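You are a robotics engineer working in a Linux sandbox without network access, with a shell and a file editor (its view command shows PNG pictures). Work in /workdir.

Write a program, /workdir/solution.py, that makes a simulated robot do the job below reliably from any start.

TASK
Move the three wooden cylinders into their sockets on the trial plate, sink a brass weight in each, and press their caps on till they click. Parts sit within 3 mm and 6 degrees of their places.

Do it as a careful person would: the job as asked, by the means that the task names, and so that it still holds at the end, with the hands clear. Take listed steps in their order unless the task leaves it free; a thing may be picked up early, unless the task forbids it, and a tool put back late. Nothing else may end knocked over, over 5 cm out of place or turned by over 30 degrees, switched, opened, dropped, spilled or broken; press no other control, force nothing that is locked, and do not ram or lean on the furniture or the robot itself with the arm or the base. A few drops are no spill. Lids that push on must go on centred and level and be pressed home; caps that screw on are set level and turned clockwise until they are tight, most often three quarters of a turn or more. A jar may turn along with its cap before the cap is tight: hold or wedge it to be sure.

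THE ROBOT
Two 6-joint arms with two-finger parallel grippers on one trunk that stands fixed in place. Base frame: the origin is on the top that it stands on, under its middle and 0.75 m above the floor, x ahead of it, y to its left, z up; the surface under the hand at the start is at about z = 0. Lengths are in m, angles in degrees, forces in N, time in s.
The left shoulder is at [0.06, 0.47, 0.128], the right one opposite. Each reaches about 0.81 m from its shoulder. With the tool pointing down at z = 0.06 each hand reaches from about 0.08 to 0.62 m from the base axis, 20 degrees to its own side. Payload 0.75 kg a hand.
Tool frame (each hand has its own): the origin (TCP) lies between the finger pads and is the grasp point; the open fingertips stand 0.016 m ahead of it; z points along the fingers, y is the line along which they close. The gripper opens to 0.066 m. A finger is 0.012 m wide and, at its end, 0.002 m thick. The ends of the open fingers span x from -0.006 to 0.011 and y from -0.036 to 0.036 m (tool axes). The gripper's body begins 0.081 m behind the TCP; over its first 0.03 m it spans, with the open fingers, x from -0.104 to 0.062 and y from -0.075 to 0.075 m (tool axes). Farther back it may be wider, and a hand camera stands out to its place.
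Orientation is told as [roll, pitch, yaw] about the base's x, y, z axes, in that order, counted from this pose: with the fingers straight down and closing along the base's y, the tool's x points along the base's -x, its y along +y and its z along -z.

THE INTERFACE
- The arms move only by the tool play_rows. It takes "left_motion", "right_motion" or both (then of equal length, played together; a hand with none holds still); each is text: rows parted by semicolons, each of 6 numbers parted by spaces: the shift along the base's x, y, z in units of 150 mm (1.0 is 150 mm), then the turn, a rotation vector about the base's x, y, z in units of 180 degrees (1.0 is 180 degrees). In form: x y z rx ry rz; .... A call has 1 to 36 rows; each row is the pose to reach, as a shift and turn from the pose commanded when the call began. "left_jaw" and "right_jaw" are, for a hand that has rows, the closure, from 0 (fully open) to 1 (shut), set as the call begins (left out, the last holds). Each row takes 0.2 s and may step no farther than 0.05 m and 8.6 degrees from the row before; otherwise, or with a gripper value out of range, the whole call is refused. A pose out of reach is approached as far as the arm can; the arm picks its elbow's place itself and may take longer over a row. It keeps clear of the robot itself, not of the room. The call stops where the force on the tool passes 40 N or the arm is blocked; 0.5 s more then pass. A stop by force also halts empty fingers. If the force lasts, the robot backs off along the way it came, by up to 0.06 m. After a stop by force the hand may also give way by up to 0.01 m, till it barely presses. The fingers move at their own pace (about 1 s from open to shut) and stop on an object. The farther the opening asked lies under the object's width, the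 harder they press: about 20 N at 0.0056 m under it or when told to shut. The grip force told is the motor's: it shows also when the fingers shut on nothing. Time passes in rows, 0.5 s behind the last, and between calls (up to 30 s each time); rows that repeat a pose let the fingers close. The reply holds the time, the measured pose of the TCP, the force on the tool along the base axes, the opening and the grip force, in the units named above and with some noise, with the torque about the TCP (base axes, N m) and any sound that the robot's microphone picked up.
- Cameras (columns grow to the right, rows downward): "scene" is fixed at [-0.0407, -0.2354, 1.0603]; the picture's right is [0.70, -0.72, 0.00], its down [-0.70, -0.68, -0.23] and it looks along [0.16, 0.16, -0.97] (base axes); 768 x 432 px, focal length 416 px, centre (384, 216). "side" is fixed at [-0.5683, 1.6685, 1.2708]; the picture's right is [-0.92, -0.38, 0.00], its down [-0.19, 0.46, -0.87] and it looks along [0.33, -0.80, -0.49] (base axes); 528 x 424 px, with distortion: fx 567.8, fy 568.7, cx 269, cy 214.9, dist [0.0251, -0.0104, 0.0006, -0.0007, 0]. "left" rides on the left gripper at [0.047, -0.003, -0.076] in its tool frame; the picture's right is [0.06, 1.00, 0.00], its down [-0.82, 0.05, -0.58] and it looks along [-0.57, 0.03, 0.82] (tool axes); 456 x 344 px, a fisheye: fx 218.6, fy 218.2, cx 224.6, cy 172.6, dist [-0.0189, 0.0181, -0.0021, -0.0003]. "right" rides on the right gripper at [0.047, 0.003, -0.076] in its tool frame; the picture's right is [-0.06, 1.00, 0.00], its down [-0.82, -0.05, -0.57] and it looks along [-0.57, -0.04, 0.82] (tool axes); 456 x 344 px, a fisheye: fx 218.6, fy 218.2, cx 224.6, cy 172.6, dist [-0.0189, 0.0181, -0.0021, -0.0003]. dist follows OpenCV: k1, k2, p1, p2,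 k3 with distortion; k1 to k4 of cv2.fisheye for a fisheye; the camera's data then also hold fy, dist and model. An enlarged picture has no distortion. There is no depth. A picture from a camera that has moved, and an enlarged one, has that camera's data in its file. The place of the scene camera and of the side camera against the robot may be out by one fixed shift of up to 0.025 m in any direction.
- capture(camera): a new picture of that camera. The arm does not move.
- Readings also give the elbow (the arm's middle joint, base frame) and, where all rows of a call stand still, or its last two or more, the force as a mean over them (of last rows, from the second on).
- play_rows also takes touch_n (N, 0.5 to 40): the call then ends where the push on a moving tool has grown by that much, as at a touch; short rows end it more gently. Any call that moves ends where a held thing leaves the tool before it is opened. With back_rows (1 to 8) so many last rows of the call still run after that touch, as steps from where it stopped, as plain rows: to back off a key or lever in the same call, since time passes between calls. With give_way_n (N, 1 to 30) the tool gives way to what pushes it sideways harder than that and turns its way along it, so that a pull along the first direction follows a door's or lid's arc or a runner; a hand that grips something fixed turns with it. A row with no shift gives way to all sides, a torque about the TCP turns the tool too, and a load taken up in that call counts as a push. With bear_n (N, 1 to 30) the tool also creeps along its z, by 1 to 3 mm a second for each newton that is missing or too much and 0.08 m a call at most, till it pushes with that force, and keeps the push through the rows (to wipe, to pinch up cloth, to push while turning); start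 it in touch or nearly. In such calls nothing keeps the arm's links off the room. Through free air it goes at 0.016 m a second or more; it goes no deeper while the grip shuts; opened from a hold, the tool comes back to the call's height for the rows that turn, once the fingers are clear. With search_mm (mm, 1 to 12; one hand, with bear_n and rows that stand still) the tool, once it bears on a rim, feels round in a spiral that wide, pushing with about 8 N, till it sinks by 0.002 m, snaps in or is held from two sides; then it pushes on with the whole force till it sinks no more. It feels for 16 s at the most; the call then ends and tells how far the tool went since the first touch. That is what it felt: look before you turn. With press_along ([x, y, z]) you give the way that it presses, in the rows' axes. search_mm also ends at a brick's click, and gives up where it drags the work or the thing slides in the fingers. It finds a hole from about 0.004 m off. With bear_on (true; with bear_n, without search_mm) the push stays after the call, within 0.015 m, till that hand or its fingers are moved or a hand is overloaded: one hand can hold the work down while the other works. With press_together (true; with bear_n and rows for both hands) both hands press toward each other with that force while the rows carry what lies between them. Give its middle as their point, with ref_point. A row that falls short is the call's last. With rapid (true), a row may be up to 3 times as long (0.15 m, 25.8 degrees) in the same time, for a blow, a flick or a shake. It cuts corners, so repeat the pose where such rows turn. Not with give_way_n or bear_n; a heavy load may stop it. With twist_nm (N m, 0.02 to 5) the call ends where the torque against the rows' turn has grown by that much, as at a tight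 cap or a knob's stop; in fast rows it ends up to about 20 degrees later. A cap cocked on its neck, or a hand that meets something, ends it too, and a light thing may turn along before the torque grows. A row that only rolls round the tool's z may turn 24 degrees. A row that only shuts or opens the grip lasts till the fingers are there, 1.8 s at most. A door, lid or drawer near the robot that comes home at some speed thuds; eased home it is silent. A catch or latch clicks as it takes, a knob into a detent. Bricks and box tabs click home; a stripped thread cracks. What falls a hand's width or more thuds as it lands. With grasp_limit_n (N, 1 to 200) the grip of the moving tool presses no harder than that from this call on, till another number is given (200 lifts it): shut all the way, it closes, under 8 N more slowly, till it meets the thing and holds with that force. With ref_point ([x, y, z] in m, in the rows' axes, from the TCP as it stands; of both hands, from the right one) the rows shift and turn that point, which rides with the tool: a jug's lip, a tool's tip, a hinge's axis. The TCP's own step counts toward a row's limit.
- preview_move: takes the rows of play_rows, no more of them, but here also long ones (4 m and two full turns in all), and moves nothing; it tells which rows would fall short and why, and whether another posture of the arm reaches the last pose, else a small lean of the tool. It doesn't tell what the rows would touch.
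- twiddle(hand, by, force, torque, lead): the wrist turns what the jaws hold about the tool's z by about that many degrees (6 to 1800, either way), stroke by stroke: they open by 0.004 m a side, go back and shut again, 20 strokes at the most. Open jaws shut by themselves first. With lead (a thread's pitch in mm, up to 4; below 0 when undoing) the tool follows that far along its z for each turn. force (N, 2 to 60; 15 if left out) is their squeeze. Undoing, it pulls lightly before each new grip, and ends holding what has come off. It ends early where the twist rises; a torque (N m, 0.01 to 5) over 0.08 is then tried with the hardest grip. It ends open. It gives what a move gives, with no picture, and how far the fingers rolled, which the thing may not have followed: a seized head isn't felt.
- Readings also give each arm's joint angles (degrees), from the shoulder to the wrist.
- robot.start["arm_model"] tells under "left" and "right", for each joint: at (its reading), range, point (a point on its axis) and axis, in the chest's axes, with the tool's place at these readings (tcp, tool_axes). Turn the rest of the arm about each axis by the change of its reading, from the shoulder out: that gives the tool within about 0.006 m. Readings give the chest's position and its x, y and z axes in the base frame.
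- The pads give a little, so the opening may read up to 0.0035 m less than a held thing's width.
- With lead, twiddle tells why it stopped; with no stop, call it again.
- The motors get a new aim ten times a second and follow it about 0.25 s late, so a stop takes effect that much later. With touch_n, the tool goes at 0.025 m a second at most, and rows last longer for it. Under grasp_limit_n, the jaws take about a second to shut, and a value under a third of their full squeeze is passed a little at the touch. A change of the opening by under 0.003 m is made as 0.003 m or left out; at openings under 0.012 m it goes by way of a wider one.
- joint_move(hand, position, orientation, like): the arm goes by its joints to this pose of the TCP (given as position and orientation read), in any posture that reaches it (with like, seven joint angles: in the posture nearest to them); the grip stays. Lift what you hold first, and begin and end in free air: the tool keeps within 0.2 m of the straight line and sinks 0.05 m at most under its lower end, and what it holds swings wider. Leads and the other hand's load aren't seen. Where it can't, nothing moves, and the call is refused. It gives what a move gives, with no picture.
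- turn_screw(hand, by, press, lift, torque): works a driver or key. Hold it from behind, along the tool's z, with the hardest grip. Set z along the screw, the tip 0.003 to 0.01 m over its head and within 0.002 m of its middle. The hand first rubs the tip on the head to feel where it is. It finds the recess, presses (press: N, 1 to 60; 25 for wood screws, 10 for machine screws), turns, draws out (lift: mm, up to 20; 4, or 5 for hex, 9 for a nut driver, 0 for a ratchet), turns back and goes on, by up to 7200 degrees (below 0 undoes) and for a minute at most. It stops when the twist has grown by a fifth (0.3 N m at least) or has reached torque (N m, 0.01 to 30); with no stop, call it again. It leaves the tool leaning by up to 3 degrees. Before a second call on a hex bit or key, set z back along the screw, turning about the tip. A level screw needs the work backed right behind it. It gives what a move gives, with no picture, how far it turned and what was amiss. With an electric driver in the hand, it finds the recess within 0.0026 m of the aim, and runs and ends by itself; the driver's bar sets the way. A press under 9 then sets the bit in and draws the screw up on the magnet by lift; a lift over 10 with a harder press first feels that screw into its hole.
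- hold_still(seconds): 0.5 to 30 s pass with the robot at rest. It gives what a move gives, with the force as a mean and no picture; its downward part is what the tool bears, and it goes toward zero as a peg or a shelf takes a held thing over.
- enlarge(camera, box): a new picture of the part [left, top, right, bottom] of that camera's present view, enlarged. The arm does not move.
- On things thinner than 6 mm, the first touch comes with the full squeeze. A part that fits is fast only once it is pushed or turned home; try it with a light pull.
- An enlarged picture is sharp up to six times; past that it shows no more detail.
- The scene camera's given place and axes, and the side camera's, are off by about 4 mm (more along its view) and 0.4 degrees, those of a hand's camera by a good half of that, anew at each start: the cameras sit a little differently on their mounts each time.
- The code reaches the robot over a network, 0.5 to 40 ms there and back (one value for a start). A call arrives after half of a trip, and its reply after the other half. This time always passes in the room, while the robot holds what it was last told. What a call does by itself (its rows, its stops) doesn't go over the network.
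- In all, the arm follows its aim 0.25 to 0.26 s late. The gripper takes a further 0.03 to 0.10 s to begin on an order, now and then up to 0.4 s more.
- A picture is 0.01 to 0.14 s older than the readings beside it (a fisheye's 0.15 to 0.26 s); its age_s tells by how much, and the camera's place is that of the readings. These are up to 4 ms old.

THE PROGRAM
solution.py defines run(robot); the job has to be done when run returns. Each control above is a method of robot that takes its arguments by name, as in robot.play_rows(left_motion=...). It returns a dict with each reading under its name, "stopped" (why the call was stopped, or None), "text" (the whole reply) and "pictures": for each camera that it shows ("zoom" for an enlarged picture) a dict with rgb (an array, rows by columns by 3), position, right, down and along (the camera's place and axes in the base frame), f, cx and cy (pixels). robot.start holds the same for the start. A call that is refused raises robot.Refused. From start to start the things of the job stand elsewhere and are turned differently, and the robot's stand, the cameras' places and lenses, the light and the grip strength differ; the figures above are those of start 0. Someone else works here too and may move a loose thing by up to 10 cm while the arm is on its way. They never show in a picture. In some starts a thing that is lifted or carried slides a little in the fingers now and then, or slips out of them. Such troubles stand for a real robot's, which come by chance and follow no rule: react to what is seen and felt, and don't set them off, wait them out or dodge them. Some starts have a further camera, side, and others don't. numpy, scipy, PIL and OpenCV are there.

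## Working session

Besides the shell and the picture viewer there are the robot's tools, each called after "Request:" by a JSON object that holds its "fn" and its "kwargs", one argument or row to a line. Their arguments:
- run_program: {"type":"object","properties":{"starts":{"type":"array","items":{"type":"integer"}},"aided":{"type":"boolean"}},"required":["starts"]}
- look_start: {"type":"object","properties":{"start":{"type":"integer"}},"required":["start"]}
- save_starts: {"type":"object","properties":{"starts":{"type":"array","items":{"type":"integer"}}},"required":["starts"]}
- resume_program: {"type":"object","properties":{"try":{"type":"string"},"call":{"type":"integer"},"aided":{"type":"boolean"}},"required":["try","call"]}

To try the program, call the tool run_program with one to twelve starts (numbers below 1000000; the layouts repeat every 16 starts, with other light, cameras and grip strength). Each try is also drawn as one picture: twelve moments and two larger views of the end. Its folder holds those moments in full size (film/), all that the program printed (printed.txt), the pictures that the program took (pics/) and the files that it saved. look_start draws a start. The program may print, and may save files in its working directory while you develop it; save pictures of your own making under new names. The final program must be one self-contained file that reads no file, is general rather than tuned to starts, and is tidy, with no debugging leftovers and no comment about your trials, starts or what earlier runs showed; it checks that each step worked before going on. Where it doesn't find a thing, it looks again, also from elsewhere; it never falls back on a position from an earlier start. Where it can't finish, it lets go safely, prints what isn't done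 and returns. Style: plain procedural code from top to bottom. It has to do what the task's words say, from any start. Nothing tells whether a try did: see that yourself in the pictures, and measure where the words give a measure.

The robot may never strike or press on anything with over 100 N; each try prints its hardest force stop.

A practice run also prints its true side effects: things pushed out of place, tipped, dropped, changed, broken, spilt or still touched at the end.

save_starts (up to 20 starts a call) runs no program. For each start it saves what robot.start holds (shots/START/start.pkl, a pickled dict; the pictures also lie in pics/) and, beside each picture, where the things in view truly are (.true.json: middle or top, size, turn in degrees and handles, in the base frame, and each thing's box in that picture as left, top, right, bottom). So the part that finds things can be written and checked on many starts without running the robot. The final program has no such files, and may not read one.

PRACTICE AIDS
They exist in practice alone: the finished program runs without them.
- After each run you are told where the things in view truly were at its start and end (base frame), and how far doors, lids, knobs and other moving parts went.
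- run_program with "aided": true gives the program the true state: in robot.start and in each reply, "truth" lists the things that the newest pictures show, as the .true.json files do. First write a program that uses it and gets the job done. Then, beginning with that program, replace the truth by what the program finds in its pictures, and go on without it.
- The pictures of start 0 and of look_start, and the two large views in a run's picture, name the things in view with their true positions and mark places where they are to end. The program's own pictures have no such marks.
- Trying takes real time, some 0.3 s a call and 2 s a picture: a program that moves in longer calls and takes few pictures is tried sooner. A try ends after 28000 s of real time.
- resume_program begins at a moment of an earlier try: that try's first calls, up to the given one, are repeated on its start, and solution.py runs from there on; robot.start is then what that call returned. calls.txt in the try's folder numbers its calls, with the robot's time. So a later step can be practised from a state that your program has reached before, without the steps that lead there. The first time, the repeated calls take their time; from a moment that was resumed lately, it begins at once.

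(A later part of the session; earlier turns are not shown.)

```bash
cd /workdir && cat build.sh && wc -l src/*.py && cat src/10_head.py src/20_models.py src/30_pictures.py
```

```text
#!/bin/bash
# ./build.sh dev|final
cd /workdir
if [ "$1" = final ]; then cat src/*.py | grep -v '#DEV$' > solution.py; else cat src/*.py dev/wrap.py $2 > solution.py; fi
python -c "import ast;ast.parse(open('solution.py').read())" && wc -l solution.py
   96 src/10_head.py
  155 src/20_models.py
  220 src/30_pictures.py
  141 src/40_finding.py
  188 src/50_arms.py
  132 src/60_planning.py
  108 src/65_choosing.py
  261 src/70_looking.py
  219 src/80_job.py
 1520 total
"""Cylinder trial: tubes into their sockets, a weight into each, then the caps.

The scene camera maps the table. The arms are soft and read some degrees off, so
every grasp and every fit is steered by the hand's camera: models of the plate,
the parts and the fingers are fitted to the edges in its pictures.
Lengths are in metres and angles in radians unless a name says otherwise.
"""
from itertools import combinations, product

import cv2
import numpy as np
from scipy.interpolate import BSpline
from scipy.spatial import ConvexHull
from scipy.spatial.transform import Rotation

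MM = 0.001
DEG = np.pi / 180
UP = np.array([0.0, 0.0, 1.0])
HANDS = ("left", "right")

# The parts, each from large to small.
SIZES = ("large", "medium", "small")
RADIUS = {"tube": (0.026, 0.022, 0.018), "weight": (0.0151, 0.0119, 0.0089), "cap": (0.0265, 0.0225, 0.0185)}
HEIGHT = {"tube": (0.18, 0.15, 0.12), "weight": (0.051,) * 3, "cap": (0.032,) * 3}
NECK_STEP, NECK_HEIGHT = 0.003, 0.014
BORE_PLAY, BORE_DEPTH = 0.0008, 0.0377
CHAMFER = 0.001

# The plate, with its origin under the middle socket and y toward the red one.
PLATE_BACK, PLATE_FRONT, PLATE_HALF, PLATE_TOP = -0.055, 0.0497, 0.1498, 0.008
SOCKET_PITCH, SOCKET_PLAY, SOCKET_WALL, SOCKET_TOP, SOCKET_CHAMFER = 0.095, 0.001, 0.0054, 0.0278, 0.0015
SOCKET_COLOURS = ("red", "yellow", "blue")

# A finger's sections in tool axes: x from, x to, y from, y to (beyond half the opening), z.
FINGER_TIP = (-0.00164, 0.00815, 0.0, 0.00217, 0.016)
FINGER_ROOT = (-0.0268, 0.02255, 0.0069, 0.0326, -0.055)


# ---------------------------------------------------------------- geometry

def unit(v):
    return v / np.maximum(np.linalg.norm(v, axis=-1, keepdims=True), 1e-12)


def turn(vector):
    return Rotation.from_rotvec(vector).as_matrix()


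def turn_vector(matrix):
    return Rotation.from_matrix(matrix).as_rotvec()


def swing(a, b):
    """The shortest rotation that takes direction a to direction b."""
    axis = np.cross(a, b)
    return turn(unit(axis) * np.arctan2(np.linalg.norm(axis), a @ b))


def about(axis, angle):
    """The rotation about the base's axis "x", "y" or "z", for one angle or an array of them."""
    k, i, j = np.roll([0, 1, 2], -"xyz".index(axis))
    rot = np.zeros((*np.shape(angle), 3, 3))
    rot[..., k, k] = 1
    rot[..., i, i] = rot[..., j, j] = np.cos(angle)
    rot[..., j, i], rot[..., i, j] = np.sin(angle), -np.sin(angle)
    return rot


def pose(at, rot=np.eye(3)):
    matrix = np.zeros((*np.shape(at)[:-1], 4, 4))
    matrix[..., :3, :3], matrix[..., :3, 3], matrix[..., 3, 3] = rot, at, 1
    return matrix


def raised(frame, height):
    return pose(frame[:3, 3] + np.multiply.outer(height, UP), frame[:3, :3])


def carry(frame, points):
    return points @ frame[:3, :3].T + frame[:3, 3]


def nudge(frame, step):
    """A pose shifted by step[:3] and turned about its own origin by step[3:]."""
    return pose(frame[:3, 3] + step[:3], turn(step[3:]) @ frame[:3, :3])


def gap(frame, goal):
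    """The step that nudges frame onto goal."""
    return np.r_[goal[:3, 3] - frame[:3, 3], turn_vector(goal[:3, :3] @ frame[:3, :3].T)]


def ramp(x, zero, one):
    return np.clip((x - zero) / (one - zero), 0, 1)


# ---------------------------------------------------------------- models of the things

# Every face of a model, with the material that it shows.
FACES = {"table": "grey", "wood": "wood", "shoulder": "wood", "rim": "wood", "bore": "wood",
         "brass": "brass", "crown": "brass", "skirt": "grey", "lid": "grey",
         "plate": "black", "finger": "black", "knuckle": "black", "red": "red", "yellow": "yellow", "blue": "blue"}
CHAMFERED = ("rim", "crown", "lid")
FILM = 1e-5
SHADE_OF_GRIPPER = 0.17


def ring(face, inner, outer, low, high, y=0.0):
    return {"face": face, "inner": inner, "outer": outer, "low": low, "high": high, "centre": np.array([0, y, 0])}


def block(face, first, second):
    """The solid between two rectangles, each given as x from, x to, y from, y to, z."""
    corners = np.array([(x, y, z) for x0, x1, y0, y1, z in (first, second)
                        for x, y in ((x0, y0), (x1, y0), (x1, y1), (x0, y1))])
    return {"face": face, "corners": corners, "planes": np.unique(ConvexHull(corners).equations.round(9), axis=0)}


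def make_part(kind, size, frame):
    r, h = RADIUS[kind][size], HEIGHT[kind][size]
    if kind == "tube":
        bore, neck, shoulder, floor = RADIUS["weight"][size] + BORE_PLAY, r - NECK_STEP, h - NECK_HEIGHT, h - BORE_DEPTH
        solids = [ring("wood", 0, r - CHAMFER, 0, CHAMFER), ring("wood", bore, r, CHAMFER, shoulder),
                  ring("shoulder", neck, r, shoulder, shoulder + FILM), ring("wood", bore, neck, shoulder, h - CHAMFER),
                  ring("rim", bore + CHAMFER, neck - CHAMFER, h, h + FILM),
                  ring("bore", bore - FILM, bore + CHAMFER, floor, h), ring("bore", 0, bore, floor - MM, floor)]
    elif kind == "weight":
        solids = [ring("brass", 0, r - CHAMFER, 0, h), ring("brass", 0, r, CHAMFER, h - CHAMFER),
                  ring("crown", 0, r - CHAMFER, h, h + FILM)]
    else:
        solids = [ring("skirt", 0, r - CHAMFER, CHAMFER, h), ring("skirt", 0, r, 0, h - CHAMFER),
                  ring("lid", 0, r - CHAMFER, h, h + FILM)]
    return {"kind": kind, "size": size, "radius": r, "height": h, "pose": frame, "solids": solids}


def make_plate(frame):
    outline = (PLATE_BACK, PLATE_FRONT, -PLATE_HALF, PLATE_HALF)
    solids = [block("plate", (*outline, 0), (*outline, PLATE_TOP))]
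    for size, colour in enumerate(SOCKET_COLOURS):
        inner, y = RADIUS["tube"][size] + SOCKET_PLAY, (1 - size) * SOCKET_PITCH
        lip = SOCKET_TOP - SOCKET_CHAMFER
        solids += [ring(colour, inner, inner + SOCKET_WALL, PLATE_TOP, lip, y),
                   ring(colour, inner + SOCKET_CHAMFER, inner + SOCKET_WALL, lip, SOCKET_TOP, y)]
    return {"kind": "plate", "pose": frame, "solids": solids}


def make_fingers(frame, opening):
    solids = []
    for side in (-1, 1):
        sections = [(x0, x1, side * (opening / 2 + y0), side * (opening / 2 + y1), z) for x0, x1, y0, y1, z in
                    (FINGER_TIP, FINGER_ROOT, (0.0, 0.03, 0.005, 0.036, -0.04), (-0.06, 0.032, 0.005, 0.036, -0.08))]
        solids += [block("finger", *sections[:2]), block("knuckle", *sections[2:])]
    return {"kind": "fingers", "pose": frame, "solids": solids, "in_hand": True}


def hit(solid, eye, rays):
    """How far each ray runs from the eye until it meets the solid (all in the solid's axes)."""
    with np.errstate(divide="ignore", invalid="ignore"):
        if "planes" in solid:
            slope = solid["planes"][:, :3] @ rays.T
            run = -(solid["planes"] @ np.r_[eye, 1])[:, None] / slope
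            enter, leave = np.where(slope < 0, run, -np.inf).max(0), np.where(slope > 0, run, np.inf).min(0)
        else:
            eye = eye - solid["centre"]
            flat = rays[:, 0] ** 2 + rays[:, 1] ** 2
            nearest = -(rays[:, :2] @ eye[:2]) / flat
            miss = eye[:2] @ eye[:2] - nearest ** 2 * flat
            outer, inner = (np.sqrt((solid[key] ** 2 - miss) / flat) for key in ("outer", "inner"))
            low, high = ((solid[key] - eye[2]) / rays[:, 2] for key in ("low", "high"))
            enter = np.maximum(nearest - outer, np.minimum(low, high))
            leave = np.minimum(nearest + outer, np.maximum(low, high))
            enter = np.where(abs(enter - nearest) < inner, nearest + inner, enter)
        return np.where((enter < leave) & (enter > 0), enter, np.inf)


def cast(things, eye, rays):
    """For each ray, the distance to what it meets first, and that thing's number and face."""
    depth, owner, face = np.full(len(rays), 9.0), np.full(len(rays), -1), np.full(len(rays), "table", "U8")
    for number, thing in enumerate(things):
        rot = thing["pose"][:3, :3]
        local_eye, local_rays = (eye - thing["pose"][:3, 3]) @ rot, rays @ rot
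        near = np.arange(len(rays))
        if "radius" in thing:
            middle = UP * thing["height"] / 2 - local_eye
            reach = thing["radius"] ** 2 + thing["height"] ** 2 / 4
            near = near[middle @ middle - (local_rays @ middle) ** 2 < 1.01 * reach]
        for solid in thing["solids"]:
            run = hit(solid, local_eye, local_rays[near])
            first = run < depth[near]
            depth[near[first]], owner[near[first]], face[near[first]] = run[first], number, solid["face"]
    return depth, owner, face


def contour(solid, eye, spacing):
    """Points and tangents along every curve of a solid that may show as an edge."""
    lines, curves = [], []
    if "planes" in solid:
        c = solid["corners"]
        for i in range(4):
            lines += [(c[i], c[(i + 1) % 4]), (c[i + 4], c[(i + 1) % 4 + 4]), (c[i], c[i + 4])]
    else:
        centre, levels = solid["centre"], {round(solid["low"], 4), round(solid["high"], 4)}
        for radius in {solid["inner"], solid["outer"]} - {0}:
            for z in levels:
                count = int(np.clip(2 * np.pi * radius / spacing / np.linalg.norm(centre + z * UP - eye), 12, 90))
                a = np.arange(count) * 2 * np.pi / count
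                curves.append((centre + np.c_[radius * np.cos(a), radius * np.sin(a), np.full(count, z)],
                               np.c_[-np.sin(a), np.cos(a), np.zeros(count)]))
        x, y = (eye - centre)[:2]
        if np.hypot(x, y) > solid["outer"]:
            for a in np.arctan2(y, x) + np.array([-1, 1]) * np.arccos(solid["outer"] / np.hypot(x, y)):
                foot = centre + solid["outer"] * np.array([np.cos(a), np.sin(a), 0])
                lines.append((foot + solid["low"] * UP, foot + solid["high"] * UP))
    for a, b in lines:
        count = int(min(np.linalg.norm(unit(a - eye) - unit(b - eye)) / spacing, 40))
        share = (np.arange(count)[:, None] + 0.5) / max(count, 1)
        curves.append((a + share * (b - a), np.tile(unit(b - a), (count, 1))))
    return curves


def expected_edges(things, wanted, eye, spacing):
    """The visible edges of the wanted things, as points with normals that lead off the face."""
    points, tangents, owner, face = [], [], [], []
    for number in wanted:
        frame = things[number]["pose"]
        for solid in things[number]["solids"]:
            if solid["face"] not in ("bore", "knuckle"):
                for p, t in contour(solid, (eye - frame[:3, 3]) @ frame[:3, :3], spacing):
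                    points.append(carry(frame, p))
                    tangents.append(t @ frame[:3, :3].T)
                    owner += [number] * len(p)
                    face += [solid["face"]] * len(p)
    points, owner, face = np.vstack(points), np.array(owner), np.array(face)
    normals = unit(np.cross(np.vstack(tangents), points - eye))
    rays = unit(np.vstack([points - 1e-4 * normals, points + 1e-4 * normals]) - eye)
    depth, met, met_face = (a.reshape(2, -1) for a in cast(things, eye, rays))
    on = (met == owner) & (met_face == face)
    beyond = np.where(on[0], met_face[1], met_face[0])
    keep = (on[0] != on[1]) & (np.where(on[0], depth[1], depth[0]) > np.linalg.norm(points - eye, axis=1) - MM)
    keep &= ~(np.isin(beyond, (*CHAMFERED, "shoulder", "knuckle")) & (met[0] == met[1]))
    keep &= ~(np.isin(face, ("brass", "skirt")) & (beyond == "finger"))
    keep &= ~(np.isin(face, ("plate", "finger")) & (beyond != "table"))
    edges = {"point": points, "normal": np.where(on[0, :, None], normals, -normals), "owner": owner, "face": face,
             "beyond": beyond, "shaded": np.linalg.norm(points - eye, axis=1) < SHADE_OF_GRIPPER}
    return some(edges, keep)


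def some(edges, rows):
    return {key: value[rows] for key, value in edges.items()}


# ---------------------------------------------------------------- pictures

def camera_pose(picture):
    axes = np.array([picture["right"], picture["down"], picture["along"]]).T
    return pose(picture["position"], Rotation.from_matrix(axes).as_matrix())


def grey_of(picture):
    """The colour that the grey table and walls have in a whole picture."""
    rgb = picture["rgb"][::3, ::3].reshape(-1, 3).astype(float)
    rgb = rgb[(rgb.max(1) > 0.5 * np.percentile(rgb.max(1), 80)) & (np.ptp(rgb, axis=1) < 0.45 * rgb.max(1))]
    tint = np.median(rgb / rgb.mean(1, keepdims=True), axis=0)
    return tint * np.median(rgb.mean(1))


def make_view(picture, grey):
    """A picture with its colours scaled so that the table is about (1, 1, 1)."""
    image = cv2.GaussianBlur((picture["rgb"] / grey).astype(np.float32), (0, 0), 0.7)
    return {"image": image, "grey": grey, "focal": np.array([picture["f"], picture.get("fy", picture["f"])]),
            "centre": np.array([picture["cx"], picture["cy"]]) - 0.5,
            "fisheye": picture["dist"] if picture.get("model") == "fisheye" else None}


def take_view(robot, name):
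    picture = robot.capture(camera=name)["pictures"][name]
    return dict(make_view(picture, grey_of(picture)), name=name)


def take_zoom(robot, view, camera, points):
    """An enlarged view of the place where these points show."""
    size = np.array(view["image"].shape[1::-1])
    uv = np.clip(pixels(view, camera, points)[0], 0, size)
    half = np.maximum(np.ptp(uv, axis=0) / 2, size / 12)
    middle = np.clip((uv.min(0) + uv.max(0)) / 2, half, size - half)
    box = [int(round(value)) for value in (*(middle - half), *(middle + half))]
    return make_view(robot.enlarge(camera=view["name"], box=box)["pictures"]["zoom"], view["grey"])


def pixels(view, camera, points):
    """Where points show in a view, and whether they lie within it."""
    local = (points - camera[:3, 3]) @ camera[:3, :3]
    off = np.maximum(np.hypot(local[..., 0], local[..., 1]), 1e-9)
    angle = np.arctan2(off, local[..., 2])
    if view["fisheye"] is None:
        scale = 1 / np.maximum(local[..., 2], 1e-4)
    else:
        scale = angle * np.polyval([*view["fisheye"][::-1], 1], angle ** 2) / off
    uv = local[..., :2] * scale[..., None] * view["focal"] + view["centre"]
    rows, columns = view["image"].shape[:2]
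    inside = (uv[..., 0] > 1) & (uv[..., 0] < columns - 2) & (uv[..., 1] > 1) & (uv[..., 1] < rows - 2)
    return uv, inside & (angle < 60 * DEG)


def colours(view, camera, points):
    uv, inside = pixels(view, camera, points)
    flat = np.resize(uv.astype(np.float32), (inside.size // 1000 + 1, 1000, 2))
    rgb = cv2.remap(view["image"], flat, None, cv2.INTER_LINEAR, borderMode=cv2.BORDER_REPLICATE)
    return rgb.reshape(-1, 3)[:inside.size].reshape(*inside.shape, 3), inside


def tone(rgb):
    """Brightness, red over green, and green over blue."""
    total = rgb[..., 0] + rgb[..., 1] + rgb[..., 2] + 0.06
    return total / 3, (rgb[..., 0] - rgb[..., 1]) / total, (rgb[..., 1] - rgb[..., 2]) / total


def likeness(material, rgb):
    """How well colours suit a material, from 0 to 1."""
    light, red, gold = tone(rgb)
    if material == "black":
        return ramp(light, 0.65, 0.45) * ramp(np.hypot(red, gold) * light, 0.07, 0.04)
    if material == "grey":
        return ramp(light, 0.4, 0.6) * ramp(np.hypot(red, gold), 0.08, 0.045)
    if material == "red":
        return ramp(red, 0.15, 0.25) * ramp(gold, 0.15, 0.08) * ramp(light, 0.12, 0.22)
    if material == "blue":
        return ramp(gold, -0.07, -0.13) * ramp(light, 0.1, 0.2)
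    warm = ramp(red, 0.3, 0.22) * ramp(light, 0.12, 0.25)
    if material == "yellow":
        return warm * ramp(gold, 0.18, 0.27)
    if material == "brass":
        return warm * ramp(gold - 0.7 * red, 0.075, 0.115)
    if material == "pale brass":
        return warm * ramp(gold - 0.7 * red, 0.03, 0.06)
    return warm * ramp(gold, 0.035, 0.07) * ramp(red, 0.01, 0.035) * ramp(gold - 0.7 * red, 0.14, 0.1)


def edge_quality(face, beyond, inner, outer, shaded=False):
    """How well the colours on both sides suit an edge from a face to what lies beyond, from 0 to 1."""
    material = "pale brass" if face == "brass" and FACES[beyond] == "grey" else FACES[face]
    (light, red, gold), (light_out, red_out, gold_out) = tone(inner), tone(outer)
    step, hue = np.log(light / light_out), np.hypot(red - red_out, gold - gold_out)
    if material == "black":
        change = ramp(-step, 0.3, 0.7)
    elif face == "lid":
        change = np.maximum(ramp(abs(step) if shaded else step, 0.02, 0.12), ramp(hue, 0.04, 0.08))
    elif face == "skirt":
        change = np.maximum(ramp(abs(step), 0.04, 0.2), ramp(hue, 0.04, 0.08))
    elif material == FACES[beyond]:
        change = ramp(step, 0.1, 0.35) if beyond == "bore" else ramp(abs(step), 0.03, 0.15)
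    else:
        change = np.maximum(ramp(hue, 0.03, 0.07), ramp(step, 0.6, 1.0))
    return likeness(material, inner) * change


def edge_qualities(edges, inner, outer):
    quality = np.zeros(inner.shape[:-1])
    for face, beyond, shaded in set(zip(edges["face"], edges["beyond"], edges["shaded"])):
        rows = (edges["face"] == face) & (edges["beyond"] == beyond) & (edges["shaded"] == shaded)
        quality[rows] = edge_quality(face, beyond, inner[rows], outer[rows], shaded)
    return quality


def find_edges(views, camera, edges, reach):
    """Look across each expected edge, up to the angle reach, in the sharpest view that shows it.

    Gives the angle by which it lies off, how good it is (-1: not in view) and the angle of a pixel there.
    """
    count = len(edges["point"])
    offset, quality, grain = np.zeros(count), np.full(count, -1.0), np.ones(count)
    rays = unit(edges["point"] - camera[:3, 3])
    for view in sorted(views, key=lambda v: -v["focal"][0]):
        step = max(0.8 / view["focal"][0], reach / 14)
        half = max(int(np.ceil(reach / step)), 2)
        across = np.arange(-half - 4, half + 5) * step
        rows = np.nonzero((quality < 0) & pixels(view, camera, edges["point"])[1])[0]
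        line = camera[:3, 3] + rays[rows, None] + across[:, None] * edges["normal"][rows, None]
        rgb, inside = colours(view, camera, line)
        rows, rgb = rows[inside.all(1)], rgb[inside.all(1)]
        slope = np.linalg.norm(rgb[:, 4:-2] - rgb[:, 2:-4], axis=2)
        before, here, after = slope[:, :-2], slope[:, 1:-1], slope[:, 2:]
        inner, outer = (rgb[:, 1:-7] + rgb[:, 2:-6]) / 2, (rgb[:, 6:-2] + rgb[:, 7:-1]) / 2
        good = edge_qualities(some(edges, rows), inner, outer) * (here >= before) * (here > after)
        merit = good * here / (here + 0.1) * np.exp(-(across[4:-4] / (half * step)) ** 2)
        best = np.arange(len(rows)), merit.argmax(1)
        fine = (after - before)[best] / np.maximum(2 * (2 * here - before - after)[best], 1e-6)
        offset[rows] = across[4:-4][best[1]] + step * np.clip(fine, -0.5, 0.5)
        quality[rows], grain[rows] = good[best], 1 / view["focal"][0]
    return offset, quality, grain


def fit(views, camera, things, freedom, reaches, spacing=0.016):
    """Fit the camera and the things to the edges in views that were taken from one place.

    freedom maps "camera" or a thing's number to the covariance of its pose; what it does not name stays,
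    and things in the hand move with the camera. The things get their new poses, the share of their
    edges that were found ("support") and the number in view ("shown").
    Gives the camera's pose and covariance.
    """
    camera = {"pose": camera}
    bodies = [camera if key == "camera" else things[key] for key in freedom]
    stiffness = np.zeros((6 * len(bodies),) * 2)
    for k, covariance in enumerate(freedom.values()):
        stiffness[6 * k:6 * k + 6, 6 * k:6 * k + 6] = np.linalg.inv(covariance)
    in_hand = np.array([thing.get("in_hand", False) for thing in things])
    wanted = [n for n, thing in enumerate(things) if n in freedom or ("camera" in freedom and not in_hand[n])]
    moved = np.zeros(len(stiffness))
    for reach in reaches:
        eye = camera["pose"][:3, 3]
        edges = expected_edges(things, wanted, eye, spacing)
        offset, quality, grain = find_edges(views, camera["pose"], edges, reach)
        distance = np.linalg.norm(edges["point"] - eye, axis=1)
        axes = np.array([thing["pose"][:3, 2] for thing in things])[edges["owner"]]
        chamfer_in_view = np.isin(edges["face"], CHAMFERED) * np.maximum(-(axes * edges["normal"]).sum(1), 0)
        noise = np.hypot(0.6 * grain, (0.15 * MM + 1.5 * CHAMFER * chamfer_in_view) / distance)
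        columns = []
        for key, body in zip(freedom, bodies):
            share = -1.0 * ~in_hand[edges["owner"]] if key == "camera" else edges["owner"] == key
            lever = np.cross(edges["point"] - body["pose"][:3, 3], edges["normal"])
            columns.append(np.c_[edges["normal"], lever] * (share / distance)[:, None])
        slope, step = np.hstack(columns), np.zeros(len(moved))
        for width in np.geomspace(reach, reach / 8, 8):
            rest = offset - slope @ step
            weight = ramp(quality, 0.2, 0.8) / noise ** 2 / (1 + (rest / np.maximum(width, 2 * noise)) ** 2) ** 2
            normal = slope.T @ (slope * weight[:, None]) + stiffness
            step = np.linalg.solve(normal, slope.T @ (weight * offset) - stiffness @ moved)
        moved += step
        before = camera["pose"]
        for k, body in enumerate(bodies):
            body["pose"] = nudge(body["pose"], step[6 * k:6 * k + 6])
        for number in np.nonzero(in_hand)[0]:
            things[number]["pose"] = camera["pose"] @ np.linalg.inv(before) @ things[number]["pose"]
    leeway = CHAMFER * (1.25 + chamfer_in_view) / distance
    found = (quality > 0.3) & (abs(offset - slope @ step) < np.maximum(1.5 * grain, leeway))
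    faint = (edges["face"] == "shoulder") | (edges["face"] == "rim") & (edges["beyond"] == "wood")
    firm = ~faint & ((edges["face"] != "skirt") | (edges["beyond"] != "table"))
    for number in wanted:
        shown = (edges["owner"] == number) & (quality >= 0) & firm
        things[number].update(shown=int(shown.sum()), support=found[shown].sum() / max(shown.sum(), 1))
    covariance = np.linalg.inv(normal)
    for k, body in enumerate(bodies):
        body["covariance"] = covariance[6 * k:6 * k + 6, 6 * k:6 * k + 6]
    return camera["pose"], camera.get("covariance")


def spread(sideways, upward, lean, spin):
    """The covariance of a pose, from standard deviations in mm and degrees."""
    return np.diag(np.array([sideways * MM, sideways * MM, upward * MM, lean * DEG, lean * DEG, spin * DEG]) ** 2)


def aim(view, camera, things, wanted, reach):
    """Turn a camera, by up to the angle reach each way, until the wanted things lie on their colours."""
    eye = camera[:3, 3]
    edges = expected_edges(things, wanted, eye, 0.03)
    edges = some(edges, pixels(view, camera, edges["point"])[1] & (edges["beyond"] != "bore"))
    if len(edges["point"]) == 0:
        return camera
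    edges = some(edges, slice(None, None, len(edges["point"]) // 150 + 1))
    rays, margin = unit(edges["point"] - eye), 0.6 * DEG
    middle = unit(rays.mean(0))
    side = unit(np.cross(middle, camera[:3, 1]))
    grid = np.arange(-round(reach / margin / 1.4), round(reach / margin / 1.4) + 1) * margin * 1.4
    rolls = np.arange(-int(reach / DEG / 2.5), int(reach / DEG / 2.5) + 1) * 2.5 * DEG
    trials = np.stack(np.meshgrid(grid, grid, rolls), -1).reshape(-1, 3) @ [side, np.cross(middle, side), middle]
    inner, outer = (colours(view, camera, eye + (turn(trials) @ (rays + s * edges["normal"]).T).transpose(2, 0, 1))[0]
                    for s in (-margin, margin))
    merit = edge_qualities(edges, inner, outer).mean(0) - 0.04 * (np.linalg.norm(trials, axis=1) / reach) ** 2
    return nudge(camera, np.r_[0, 0, 0, -trials[merit.argmax()]])
```

```bash
cd /workdir && cat src/40_finding.py src/50_arms.py
```

```text
# ---------------------------------------------------------------- finding things in a picture

LEAFLET_HALF, LEAFLET_HEIGHT, LEAFLET_RUN, LEAFLET_DEPTH = 0.21, 0.265, 0.134, 0.2
ON_TABLE = spread(6, 0.05, 0.02, 5)


def table_grid(centre, half_x, half_y, step):
    x, y = np.meshgrid(np.arange(-half_x, half_x + step, step), np.arange(-half_y, half_y + step, step))
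    return np.stack([x + centre[0], y + centre[1], np.zeros_like(x)], -1).reshape(-1, 3)


def circle(count):
    a = np.arange(count) * 2 * np.pi / count
    return np.c_[np.cos(a), np.sin(a), np.zeros(count)]


def peaks(places, merit, apart, least, most):
    """The numbers of the best places that lie apart from each other."""
    found, merit = [], merit.copy()
    while len(found) < most and len(merit) and merit.max() > least:
        found.append(merit.argmax())
        merit[np.linalg.norm(places - places[found[-1]], axis=1) < apart] = -1
    return found


def spot_plate(view, camera):
    """The plate, roughly, from the row of its three coloured rings; None if they do not show."""
    grid = table_grid((0.3, 0), 0.35, 0.5, 0.003) + SOCKET_TOP * UP

    def ring_merit(size, centres):
        radius = RADIUS["tube"][size] + SOCKET_PLAY + SOCKET_WALL / 2
        on, off = (likeness(SOCKET_COLOURS[size], colours(view, camera, centres[:, None] + r * circle(12))[0]).mean(1)
                   for r in (radius, radius + 0.015))
        return on - off

    rings = [(size, grid[n]) for size in range(3) for n in peaks(grid, ring_merit(size, grid), 0.03, 0.15, 6)]
    best, plate = 0.9, None
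    for (size, centre), (other_size, other) in combinations(rings, 2):
        pitch = (centre - other) / max(other_size - size, 0.01)
        if abs(np.linalg.norm(pitch) - SOCKET_PITCH) < 0.0125:
            centres = centre + np.outer(size - np.arange(3), pitch)
            merit = sum(ring_merit(k, centres[k:k + 1])[0] for k in range(3))
            if merit > best:
                best, plate = merit, make_plate(pose(centres[1] * [1, 1, 0], about("z", np.arctan2(-pitch[0], pitch[1]))))
    return plate


def spot_leaflet(view, camera):
    """The pose of the middle of the leaflet's front edge, from the border of its bright sheet, or None."""
    share = np.linspace(0.06, 0.94, 9)[:, None]
    slope, side = np.array([LEAFLET_RUN, 0, LEAFLET_HEIGHT]), np.array([0, 1, 0])
    border = np.vstack([(2 * share - 1) * LEAFLET_HALF * side, 0.7 * share[::2] * slope + LEAFLET_HALF * side,
                        0.7 * share[::2] * slope - LEAFLET_HALF * side])
    outward = np.repeat([-unit(slope), side, -side], [9, 5, 5], axis=0)
    paper = dict(view, image=cv2.morphologyEx(view["image"], cv2.MORPH_CLOSE, np.ones((3, 3))))
    best, at, yaw = 0, np.array([0.5, 0, 0]), 0.0
    for half, step, margin, yaws in ((0.3, 0.012, 0.016, np.arange(-18, 19, 3)), (0.02, 0.004, 0.008, range(-3, 4))):
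        grid, best = table_grid(at, half, half, step), 0
        for trial in yaw + np.array(yaws) * DEG:
            (inner, seen), (outer, _) = (colours(paper, camera, grid[:, None] + (border + s * outward) @ about("z", trial).T)
                                         for s in (-margin, margin))
            light = tone(inner)[0]
            merit = (seen * ramp(light, 1.0, 1.2) * ramp(light / tone(outer)[0], 1.08, 1.3)
                     * likeness("grey", inner) * ramp(tone(outer)[0], 0.3, 0.6)).mean(1)
            if merit.max() > best:
                best, at, yaw = merit.max(), grid[merit.argmax()], trial
    return pose(at, about("z", yaw)) if best > 0.3 else None


def is_lying(frame):
    return abs(frame[2, 2]) < 0.5


def middle_of(part):
    return carry(part["pose"], part["height"] / 2 * UP)


def end_for_end(part):
    return dict(part, pose=part["pose"] @ pose(part["height"] * UP, about("x", np.pi)))


def rest_poses(kind, size, lying):
    """The poses in which a part may rest with its middle over the origin."""
    if not lying:
        return np.eye(4)[None]
    rot = about("z", np.arange(24) * np.pi / 24) @ about("y", np.pi / 2)
    return pose(RADIUS[kind][size] * UP - rot[..., 2] * HEIGHT[kind][size] / 2, rot)


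def off_plate(plate, places):
    """How far places lie outside the plate."""
    local = (places - plate["pose"][:3, 3]) @ plate["pose"][:3, :2] - ((PLATE_FRONT + PLATE_BACK) / 2, 0)
    return (abs(local) - ((PLATE_FRONT - PLATE_BACK) / 2, PLATE_HALF)).max(-1)


def ground(plate, centre, half_x, half_y, step):
    """A grid of places on the table or the plate."""
    places = table_grid(centre, half_x, half_y, step)
    return places + np.outer(off_plate(plate, places) < 0, PLATE_TOP * UP)


def outline_merits(view, camera, kind, size, places, lying):
    """How well the outline of a part would suit the view, for each of its rest poses at each of these places."""
    radius, height, eye = RADIUS[kind][size], HEIGHT[kind][size], camera[:3, 3]
    face = {"tube": "wood", "weight": "brass", "cap": "skirt" if lying else "lid"}[kind]
    rgb, seen = colours(view, camera, places + UP * (radius if lying else height if kind == "cap" else 0.6 * height))
    rows = np.nonzero(seen & (likeness(FACES[face], rgb) > 0.1))[0]
    pixel = np.linalg.norm(places[rows] - eye, axis=1)[:, None, None] / view["focal"][0]
    margin = np.maximum(0.004 if kind == "tube" else 0.0025, 1.4 * pixel)
    frames = rest_poses(kind, size, lying)
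    merits = np.zeros((len(frames), len(places)))
    for frame, merit in zip(frames, merits):
        axis, feet = frame[:3, 2], places[rows, None] + frame[:3, 3]
        left = unit(np.cross(axis, feet - eye))
        away, eye_level = np.cross(left, axis), (eye - feet) @ axis / height
        arc = (np.arange(7) - 3) * np.pi / 7
        angle, level = np.r_[arc, arc, (np.pi / 2, -np.pi / 2) * 3], np.repeat([0, 1, 0.2, 0.5, 0.8], [7, 7, 2, 2, 2])
        far_half = np.where(level == 0, eye_level < 0, eye_level > 1)
        outward = (np.cos(angle) * np.where(far_half, 1, -1))[..., None] * away + np.sin(angle)[:, None] * left
        if face == "lid":
            outward, level = outward[:, :14], np.ones(14)
        points = feet + level[:, None] * height * axis + radius * outward
        if lying:
            outward = unit(outward + 2 * (np.cos(angle) * (2 * level - 1))[:, None] * axis)
        (inner, _), (outer, seen) = (colours(view, camera, points + s * margin * outward) for s in (-1, 1))
        merit[rows] = np.where(seen, edge_quality(face, "table", inner, outer), 0.3).mean(1)
    return merits


def fit_loose(view, camera, others, kind, size, places, lying):
    """Fits of a part that stands or lies at the most likely of these places."""
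    merits, fits = outline_merits(view, camera, kind, size, places, lying), []
    for n in peaks(places, merits.max(0), 0.015, 0.35, 3):
        part = make_part(kind, size, pose(places[n]) @ rest_poses(kind, size, lying)[merits[:, n].argmax()])
        distance = np.linalg.norm(middle_of(part) - camera[:3, 3])
        for trial in (part, end_for_end(part)) if lying else (part,):
            fit([view], camera, [trial, *others], {0: ON_TABLE}, np.array([6, 3, 1.5]) * MM / distance, 0.003 / distance)
            fits += [trial] * (trial["shown"] >= 12)
    return fits


# ---------------------------------------------------------------- the arms

SHOULDER = {"left": np.array([0.06, 0.47, 0.128]), "right": np.array([0.06, -0.47, 0.128])}
UPPER_ARM, FOREARM, HAND_LENGTH, LONGEST_REACH = 0.30585, 0.3, 0.1997, 0.578
JOINT_RANGE = np.array([[-150, -85, 0, -100, 15, -160], [150, 77, 158, 100, 121, 160]]) * DEG
TOOL_DOWN = np.diag([-1.0, 1.0, -1.0])
FULL_OPENING = 0.066
FRICTION_LAG = np.array([0.2, 0.6, 0.4, 0.15, 0.12, 0.2]) * DEG
JOINT_STIFFNESS = np.array([200, 200, 300, 150, 150, 50])
FIRST_DOUBT = np.diag(np.array([1, 1, 1, 2.5, 2.5, 3.5]) * DEG) ** 2
MOST_ROWS = 36

# The longest shift and turn in one row.
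BRISK, CALM, GENTLE = (0.035, 7 * DEG), (0.014, 3 * DEG), (0.005, 1 * DEG)


def forward(hand, joints):
    """The tool's pose for these joint angles."""
    q = np.moveaxis(joints, -1, 0)
    forearm = about("z", q[0]) @ about("y", q[1] + q[2])
    rot = forearm @ about("z", q[3]) @ about("y", q[4]) @ about("z", q[5])
    return pose(elbow_place(hand, joints) + FOREARM * forearm[..., 2] + HAND_LENGTH * rot[..., 2], rot)


def elbow_place(hand, joints):
    return SHOULDER[hand] + UPPER_ARM * (about("z", joints[..., 0]) @ about("y", joints[..., 1]))[..., 2]


def wrist_place(tool):
    return tool[..., :3, 3] - HAND_LENGTH * tool[..., :3, 2]


def inverse(hand, tool):
    """The joint angles, elbow up, for this pose of the tool."""
    x, y, z = np.moveaxis(wrist_place(tool) - SHOULDER[hand], -1, 0)
    elbow = np.arccos(np.clip((x * x + y * y + z * z - UPPER_ARM ** 2 - FOREARM ** 2) / (2 * UPPER_ARM * FOREARM), -1, 1))
    shoulder = np.arctan2(np.hypot(x, y), z) - np.arctan2(FOREARM * np.sin(elbow), UPPER_ARM + FOREARM * np.cos(elbow))
    waist = np.arctan2(y, x)
    m = about("y", -shoulder - elbow) @ about("z", -waist) @ tool[..., :3, :3]
    return np.stack([waist, shoulder, elbow, np.arctan2(m[..., 1, 2], m[..., 0, 2]),
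                     np.arccos(np.clip(m[..., 2, 2], -1, 1)), np.arctan2(m[..., 2, 1], -m[..., 2, 0])], -1)


def read_tool(hand, reply):
    rot = Rotation.from_euler("xyz", reply[hand + "_orientation"], degrees=True).as_matrix()
    return pose(reply[hand + "_position"], rot @ TOOL_DOWN)


def make_arm(robot, hand):
    """An arm's state.

    joints are the angles as read; the true ones lie off by offsets, known with the covariance doubt.
    The command leads the joints by sag, and by FRICTION_LAG in the sense in which they last ran.
    mount is the camera's pose in tool axes, and grip that of the held part.
    """
    tool = read_tool(hand, robot.start)
    return {"robot": robot, "hand": hand, "command": tool, "joints": inverse(hand, tool),
            "opening": robot.start[hand + "_opening"], "sag": np.zeros(6), "sense": np.zeros(6),
            "offsets": np.zeros(6), "doubt": FIRST_DOUBT,
            "mount": np.linalg.inv(tool) @ camera_pose(robot.start["pictures"][hand]),
            "held": None, "grip": None, "clicked": False}


def true_tool(arm):
    return forward(arm["hand"], arm["joints"] + arm["offsets"])


def lead(arm):
    """How far the command of each joint is ahead of it, beyond the sag."""
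    return inverse(arm["hand"], arm["command"]) - arm["joints"] - arm["sag"]


def joint_slopes(arm, local):
    """How a pose that is fixed in tool axes changes with each joint."""
    frames = forward(arm["hand"], arm["joints"] + arm["offsets"] + 1e-5 * np.eye(7, 6)) @ local
    return np.array([gap(frames[6], frame) for frame in frames[:6]]).T / 1e-5


def play(arm, commands, opening=None):
    """Play one call of commanded poses and take in its readings; a stop raises RuntimeError."""
    hand = arm["hand"]
    rows = [gap(arm["command"], command) / np.repeat([0.15, np.pi], 3) for command in commands]
    order = {hand + "_motion": "; ".join(" ".join(f"{value:.6f}" for value in row) for row in rows)}
    if opening is not None:
        order[hand + "_jaw"] = float(np.clip(1 - opening / FULL_OPENING, 0, 1))
    reply = arm["robot"].play_rows(**order)
    tool = read_tool(hand, reply)
    joints = inverse(hand, tool)
    drift = 0.01 * np.linalg.norm(joints - arm["joints"]) + 0.03 * DEG
    arm.update(command=commands[-1], joints=joints, doubt=arm["doubt"] + np.eye(6) * drift ** 2,
               opening=reply[hand + "_opening"], push=reply[hand + "_contact_force"][2],
               clicked=arm["clicked"] or "snap" in reply["text"] or "click" in reply["text"])
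    if reply["stopped"]:
        arm["command"] = tool
        raise RuntimeError(reply["stopped"])


def set_opening(arm, opening):
    """Move the fingers and wait until they have come to rest."""
    play(arm, [arm["command"]] * 2, opening)
    for _ in range(4):
        before = arm["opening"]
        play(arm, [arm["command"]])
        if abs(arm["opening"] - before) < 0.4 * MM:
            break


def follow(arm, path, pace, in_touch=False):
    """Run through a path of true joint angles, with the command leading by what sag and friction take."""
    hand = arm["hand"]
    path = np.vstack([arm["joints"], path - arm["offsets"]])
    tools = forward(hand, path)
    lengths = np.cumsum([0] + [max(np.linalg.norm(gap(a, b).reshape(2, 3), axis=1) / pace)
                               for a, b in zip(tools, tools[1:])])
    count = int(lengths[-1]) + 3
    strides = np.minimum(np.minimum(np.arange(count), np.arange(count)[::-1]) + 1, 3)
    stations = np.cumsum(np.r_[0, strides]) / strides.sum() * lengths[-1]
    path = np.array([np.interp(stations, lengths, angles) for angles in path.T]).T
    commands = []
    for before, joints in zip(path, path[1:]):
        arm["sense"] = np.clip(arm["sense"] + (joints - before) / (0.05 * DEG), -1, 1)
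        goal = forward(hand, joints + arm["sag"] + arm["sense"] * FRICTION_LAG)
        last = commands[-1] if commands else arm["command"]
        step = gap(last, goal)
        pieces = int(max(np.linalg.norm(step.reshape(2, 3), axis=1) / (0.048, 8.4 * DEG))) + 1
        commands += [nudge(last, step * (k + 1) / pieces) for k in range(pieces)]
    for first in range(0, len(commands), MOST_ROWS):
        play(arm, commands[first:first + MOST_ROWS])
    if not in_touch:
        arm["sag"] += 0.7 * (lead(arm) - arm["sense"] * FRICTION_LAG)


def straight_path(hand, start, goal):
    return inverse(hand, np.array([nudge(start, gap(start, goal) * share) for share in np.linspace(0, 1, 9)[1:]]))


def move(arm, goal, pace, in_touch=False):
    """Take the tool along a straight line to a true pose."""
    follow(arm, straight_path(arm["hand"], true_tool(arm), goal), pace, in_touch)


def settle(arm, goal, near):
    """Move to a true pose, and again while the tool has come to rest farther off than near."""
    for attempt in range(4):
        off = gap(true_tool(arm), goal)
        if np.linalg.norm(off[:3]) < near and np.linalg.norm(off[3:5]) < 1 * DEG:
            break
        move(arm, goal, GENTLE if attempt else CALM)


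def step_joints(arm, change, rows=1):
    """Change the command of single joints, so that the others stay stuck where they are."""
    joints = inverse(arm["hand"], arm["command"])
    play(arm, forward(arm["hand"], np.linspace(joints, joints + change, rows + 1)[1:]))


def wrist_change(arm, local, place):
    """The turn of the wrist that brings a point, given in tool axes, over a place; and how far off it is."""
    off = (place - carry(true_tool(arm), local))[:2]
    change = np.linalg.solve(joint_slopes(arm, pose(local))[:2, 3:5], off)
    return np.r_[0, 0, 0, np.clip(change, -1.5 * DEG, 1.5 * DEG), 0], np.linalg.norm(off)


def trim(arm, local, place, near):
    """Bring a point, given in tool axes, over a place with the wrist alone, whose joints stick the least."""
    ease = -0.7 * arm["sense"] * FRICTION_LAG * [1, 1, 1, 0, 0, 0]
    for _ in range(10):
        change, off = wrist_change(arm, local, place)
        if off < near and not ease.any():
            break
        step_joints(arm, 0.8 * change + ease)
        ease, arm["sense"] = np.zeros(6), np.zeros(6)


def lower(arm, depth):
    """Sink by depth with the shoulder alone; False if the tool comes to rest on something before that."""
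    goal = true_tool(arm)[2, 3] - depth
    lever = -joint_slopes(arm, np.eye(4))[2, 1]
    shoulder = np.eye(6)[1]
    step_joints(arm, shoulder * (0.8 * FRICTION_LAG[1] - lead(arm)[1] + 0.6 * depth / lever), 4)
    while true_tool(arm)[2, 3] > goal:
        if lead(arm)[1] > FRICTION_LAG[1] + 0.8 * DEG:
            return False
        step_joints(arm, shoulder * 0.002 / lever, 2)
    arm["sense"][1] = 1
    return True
```

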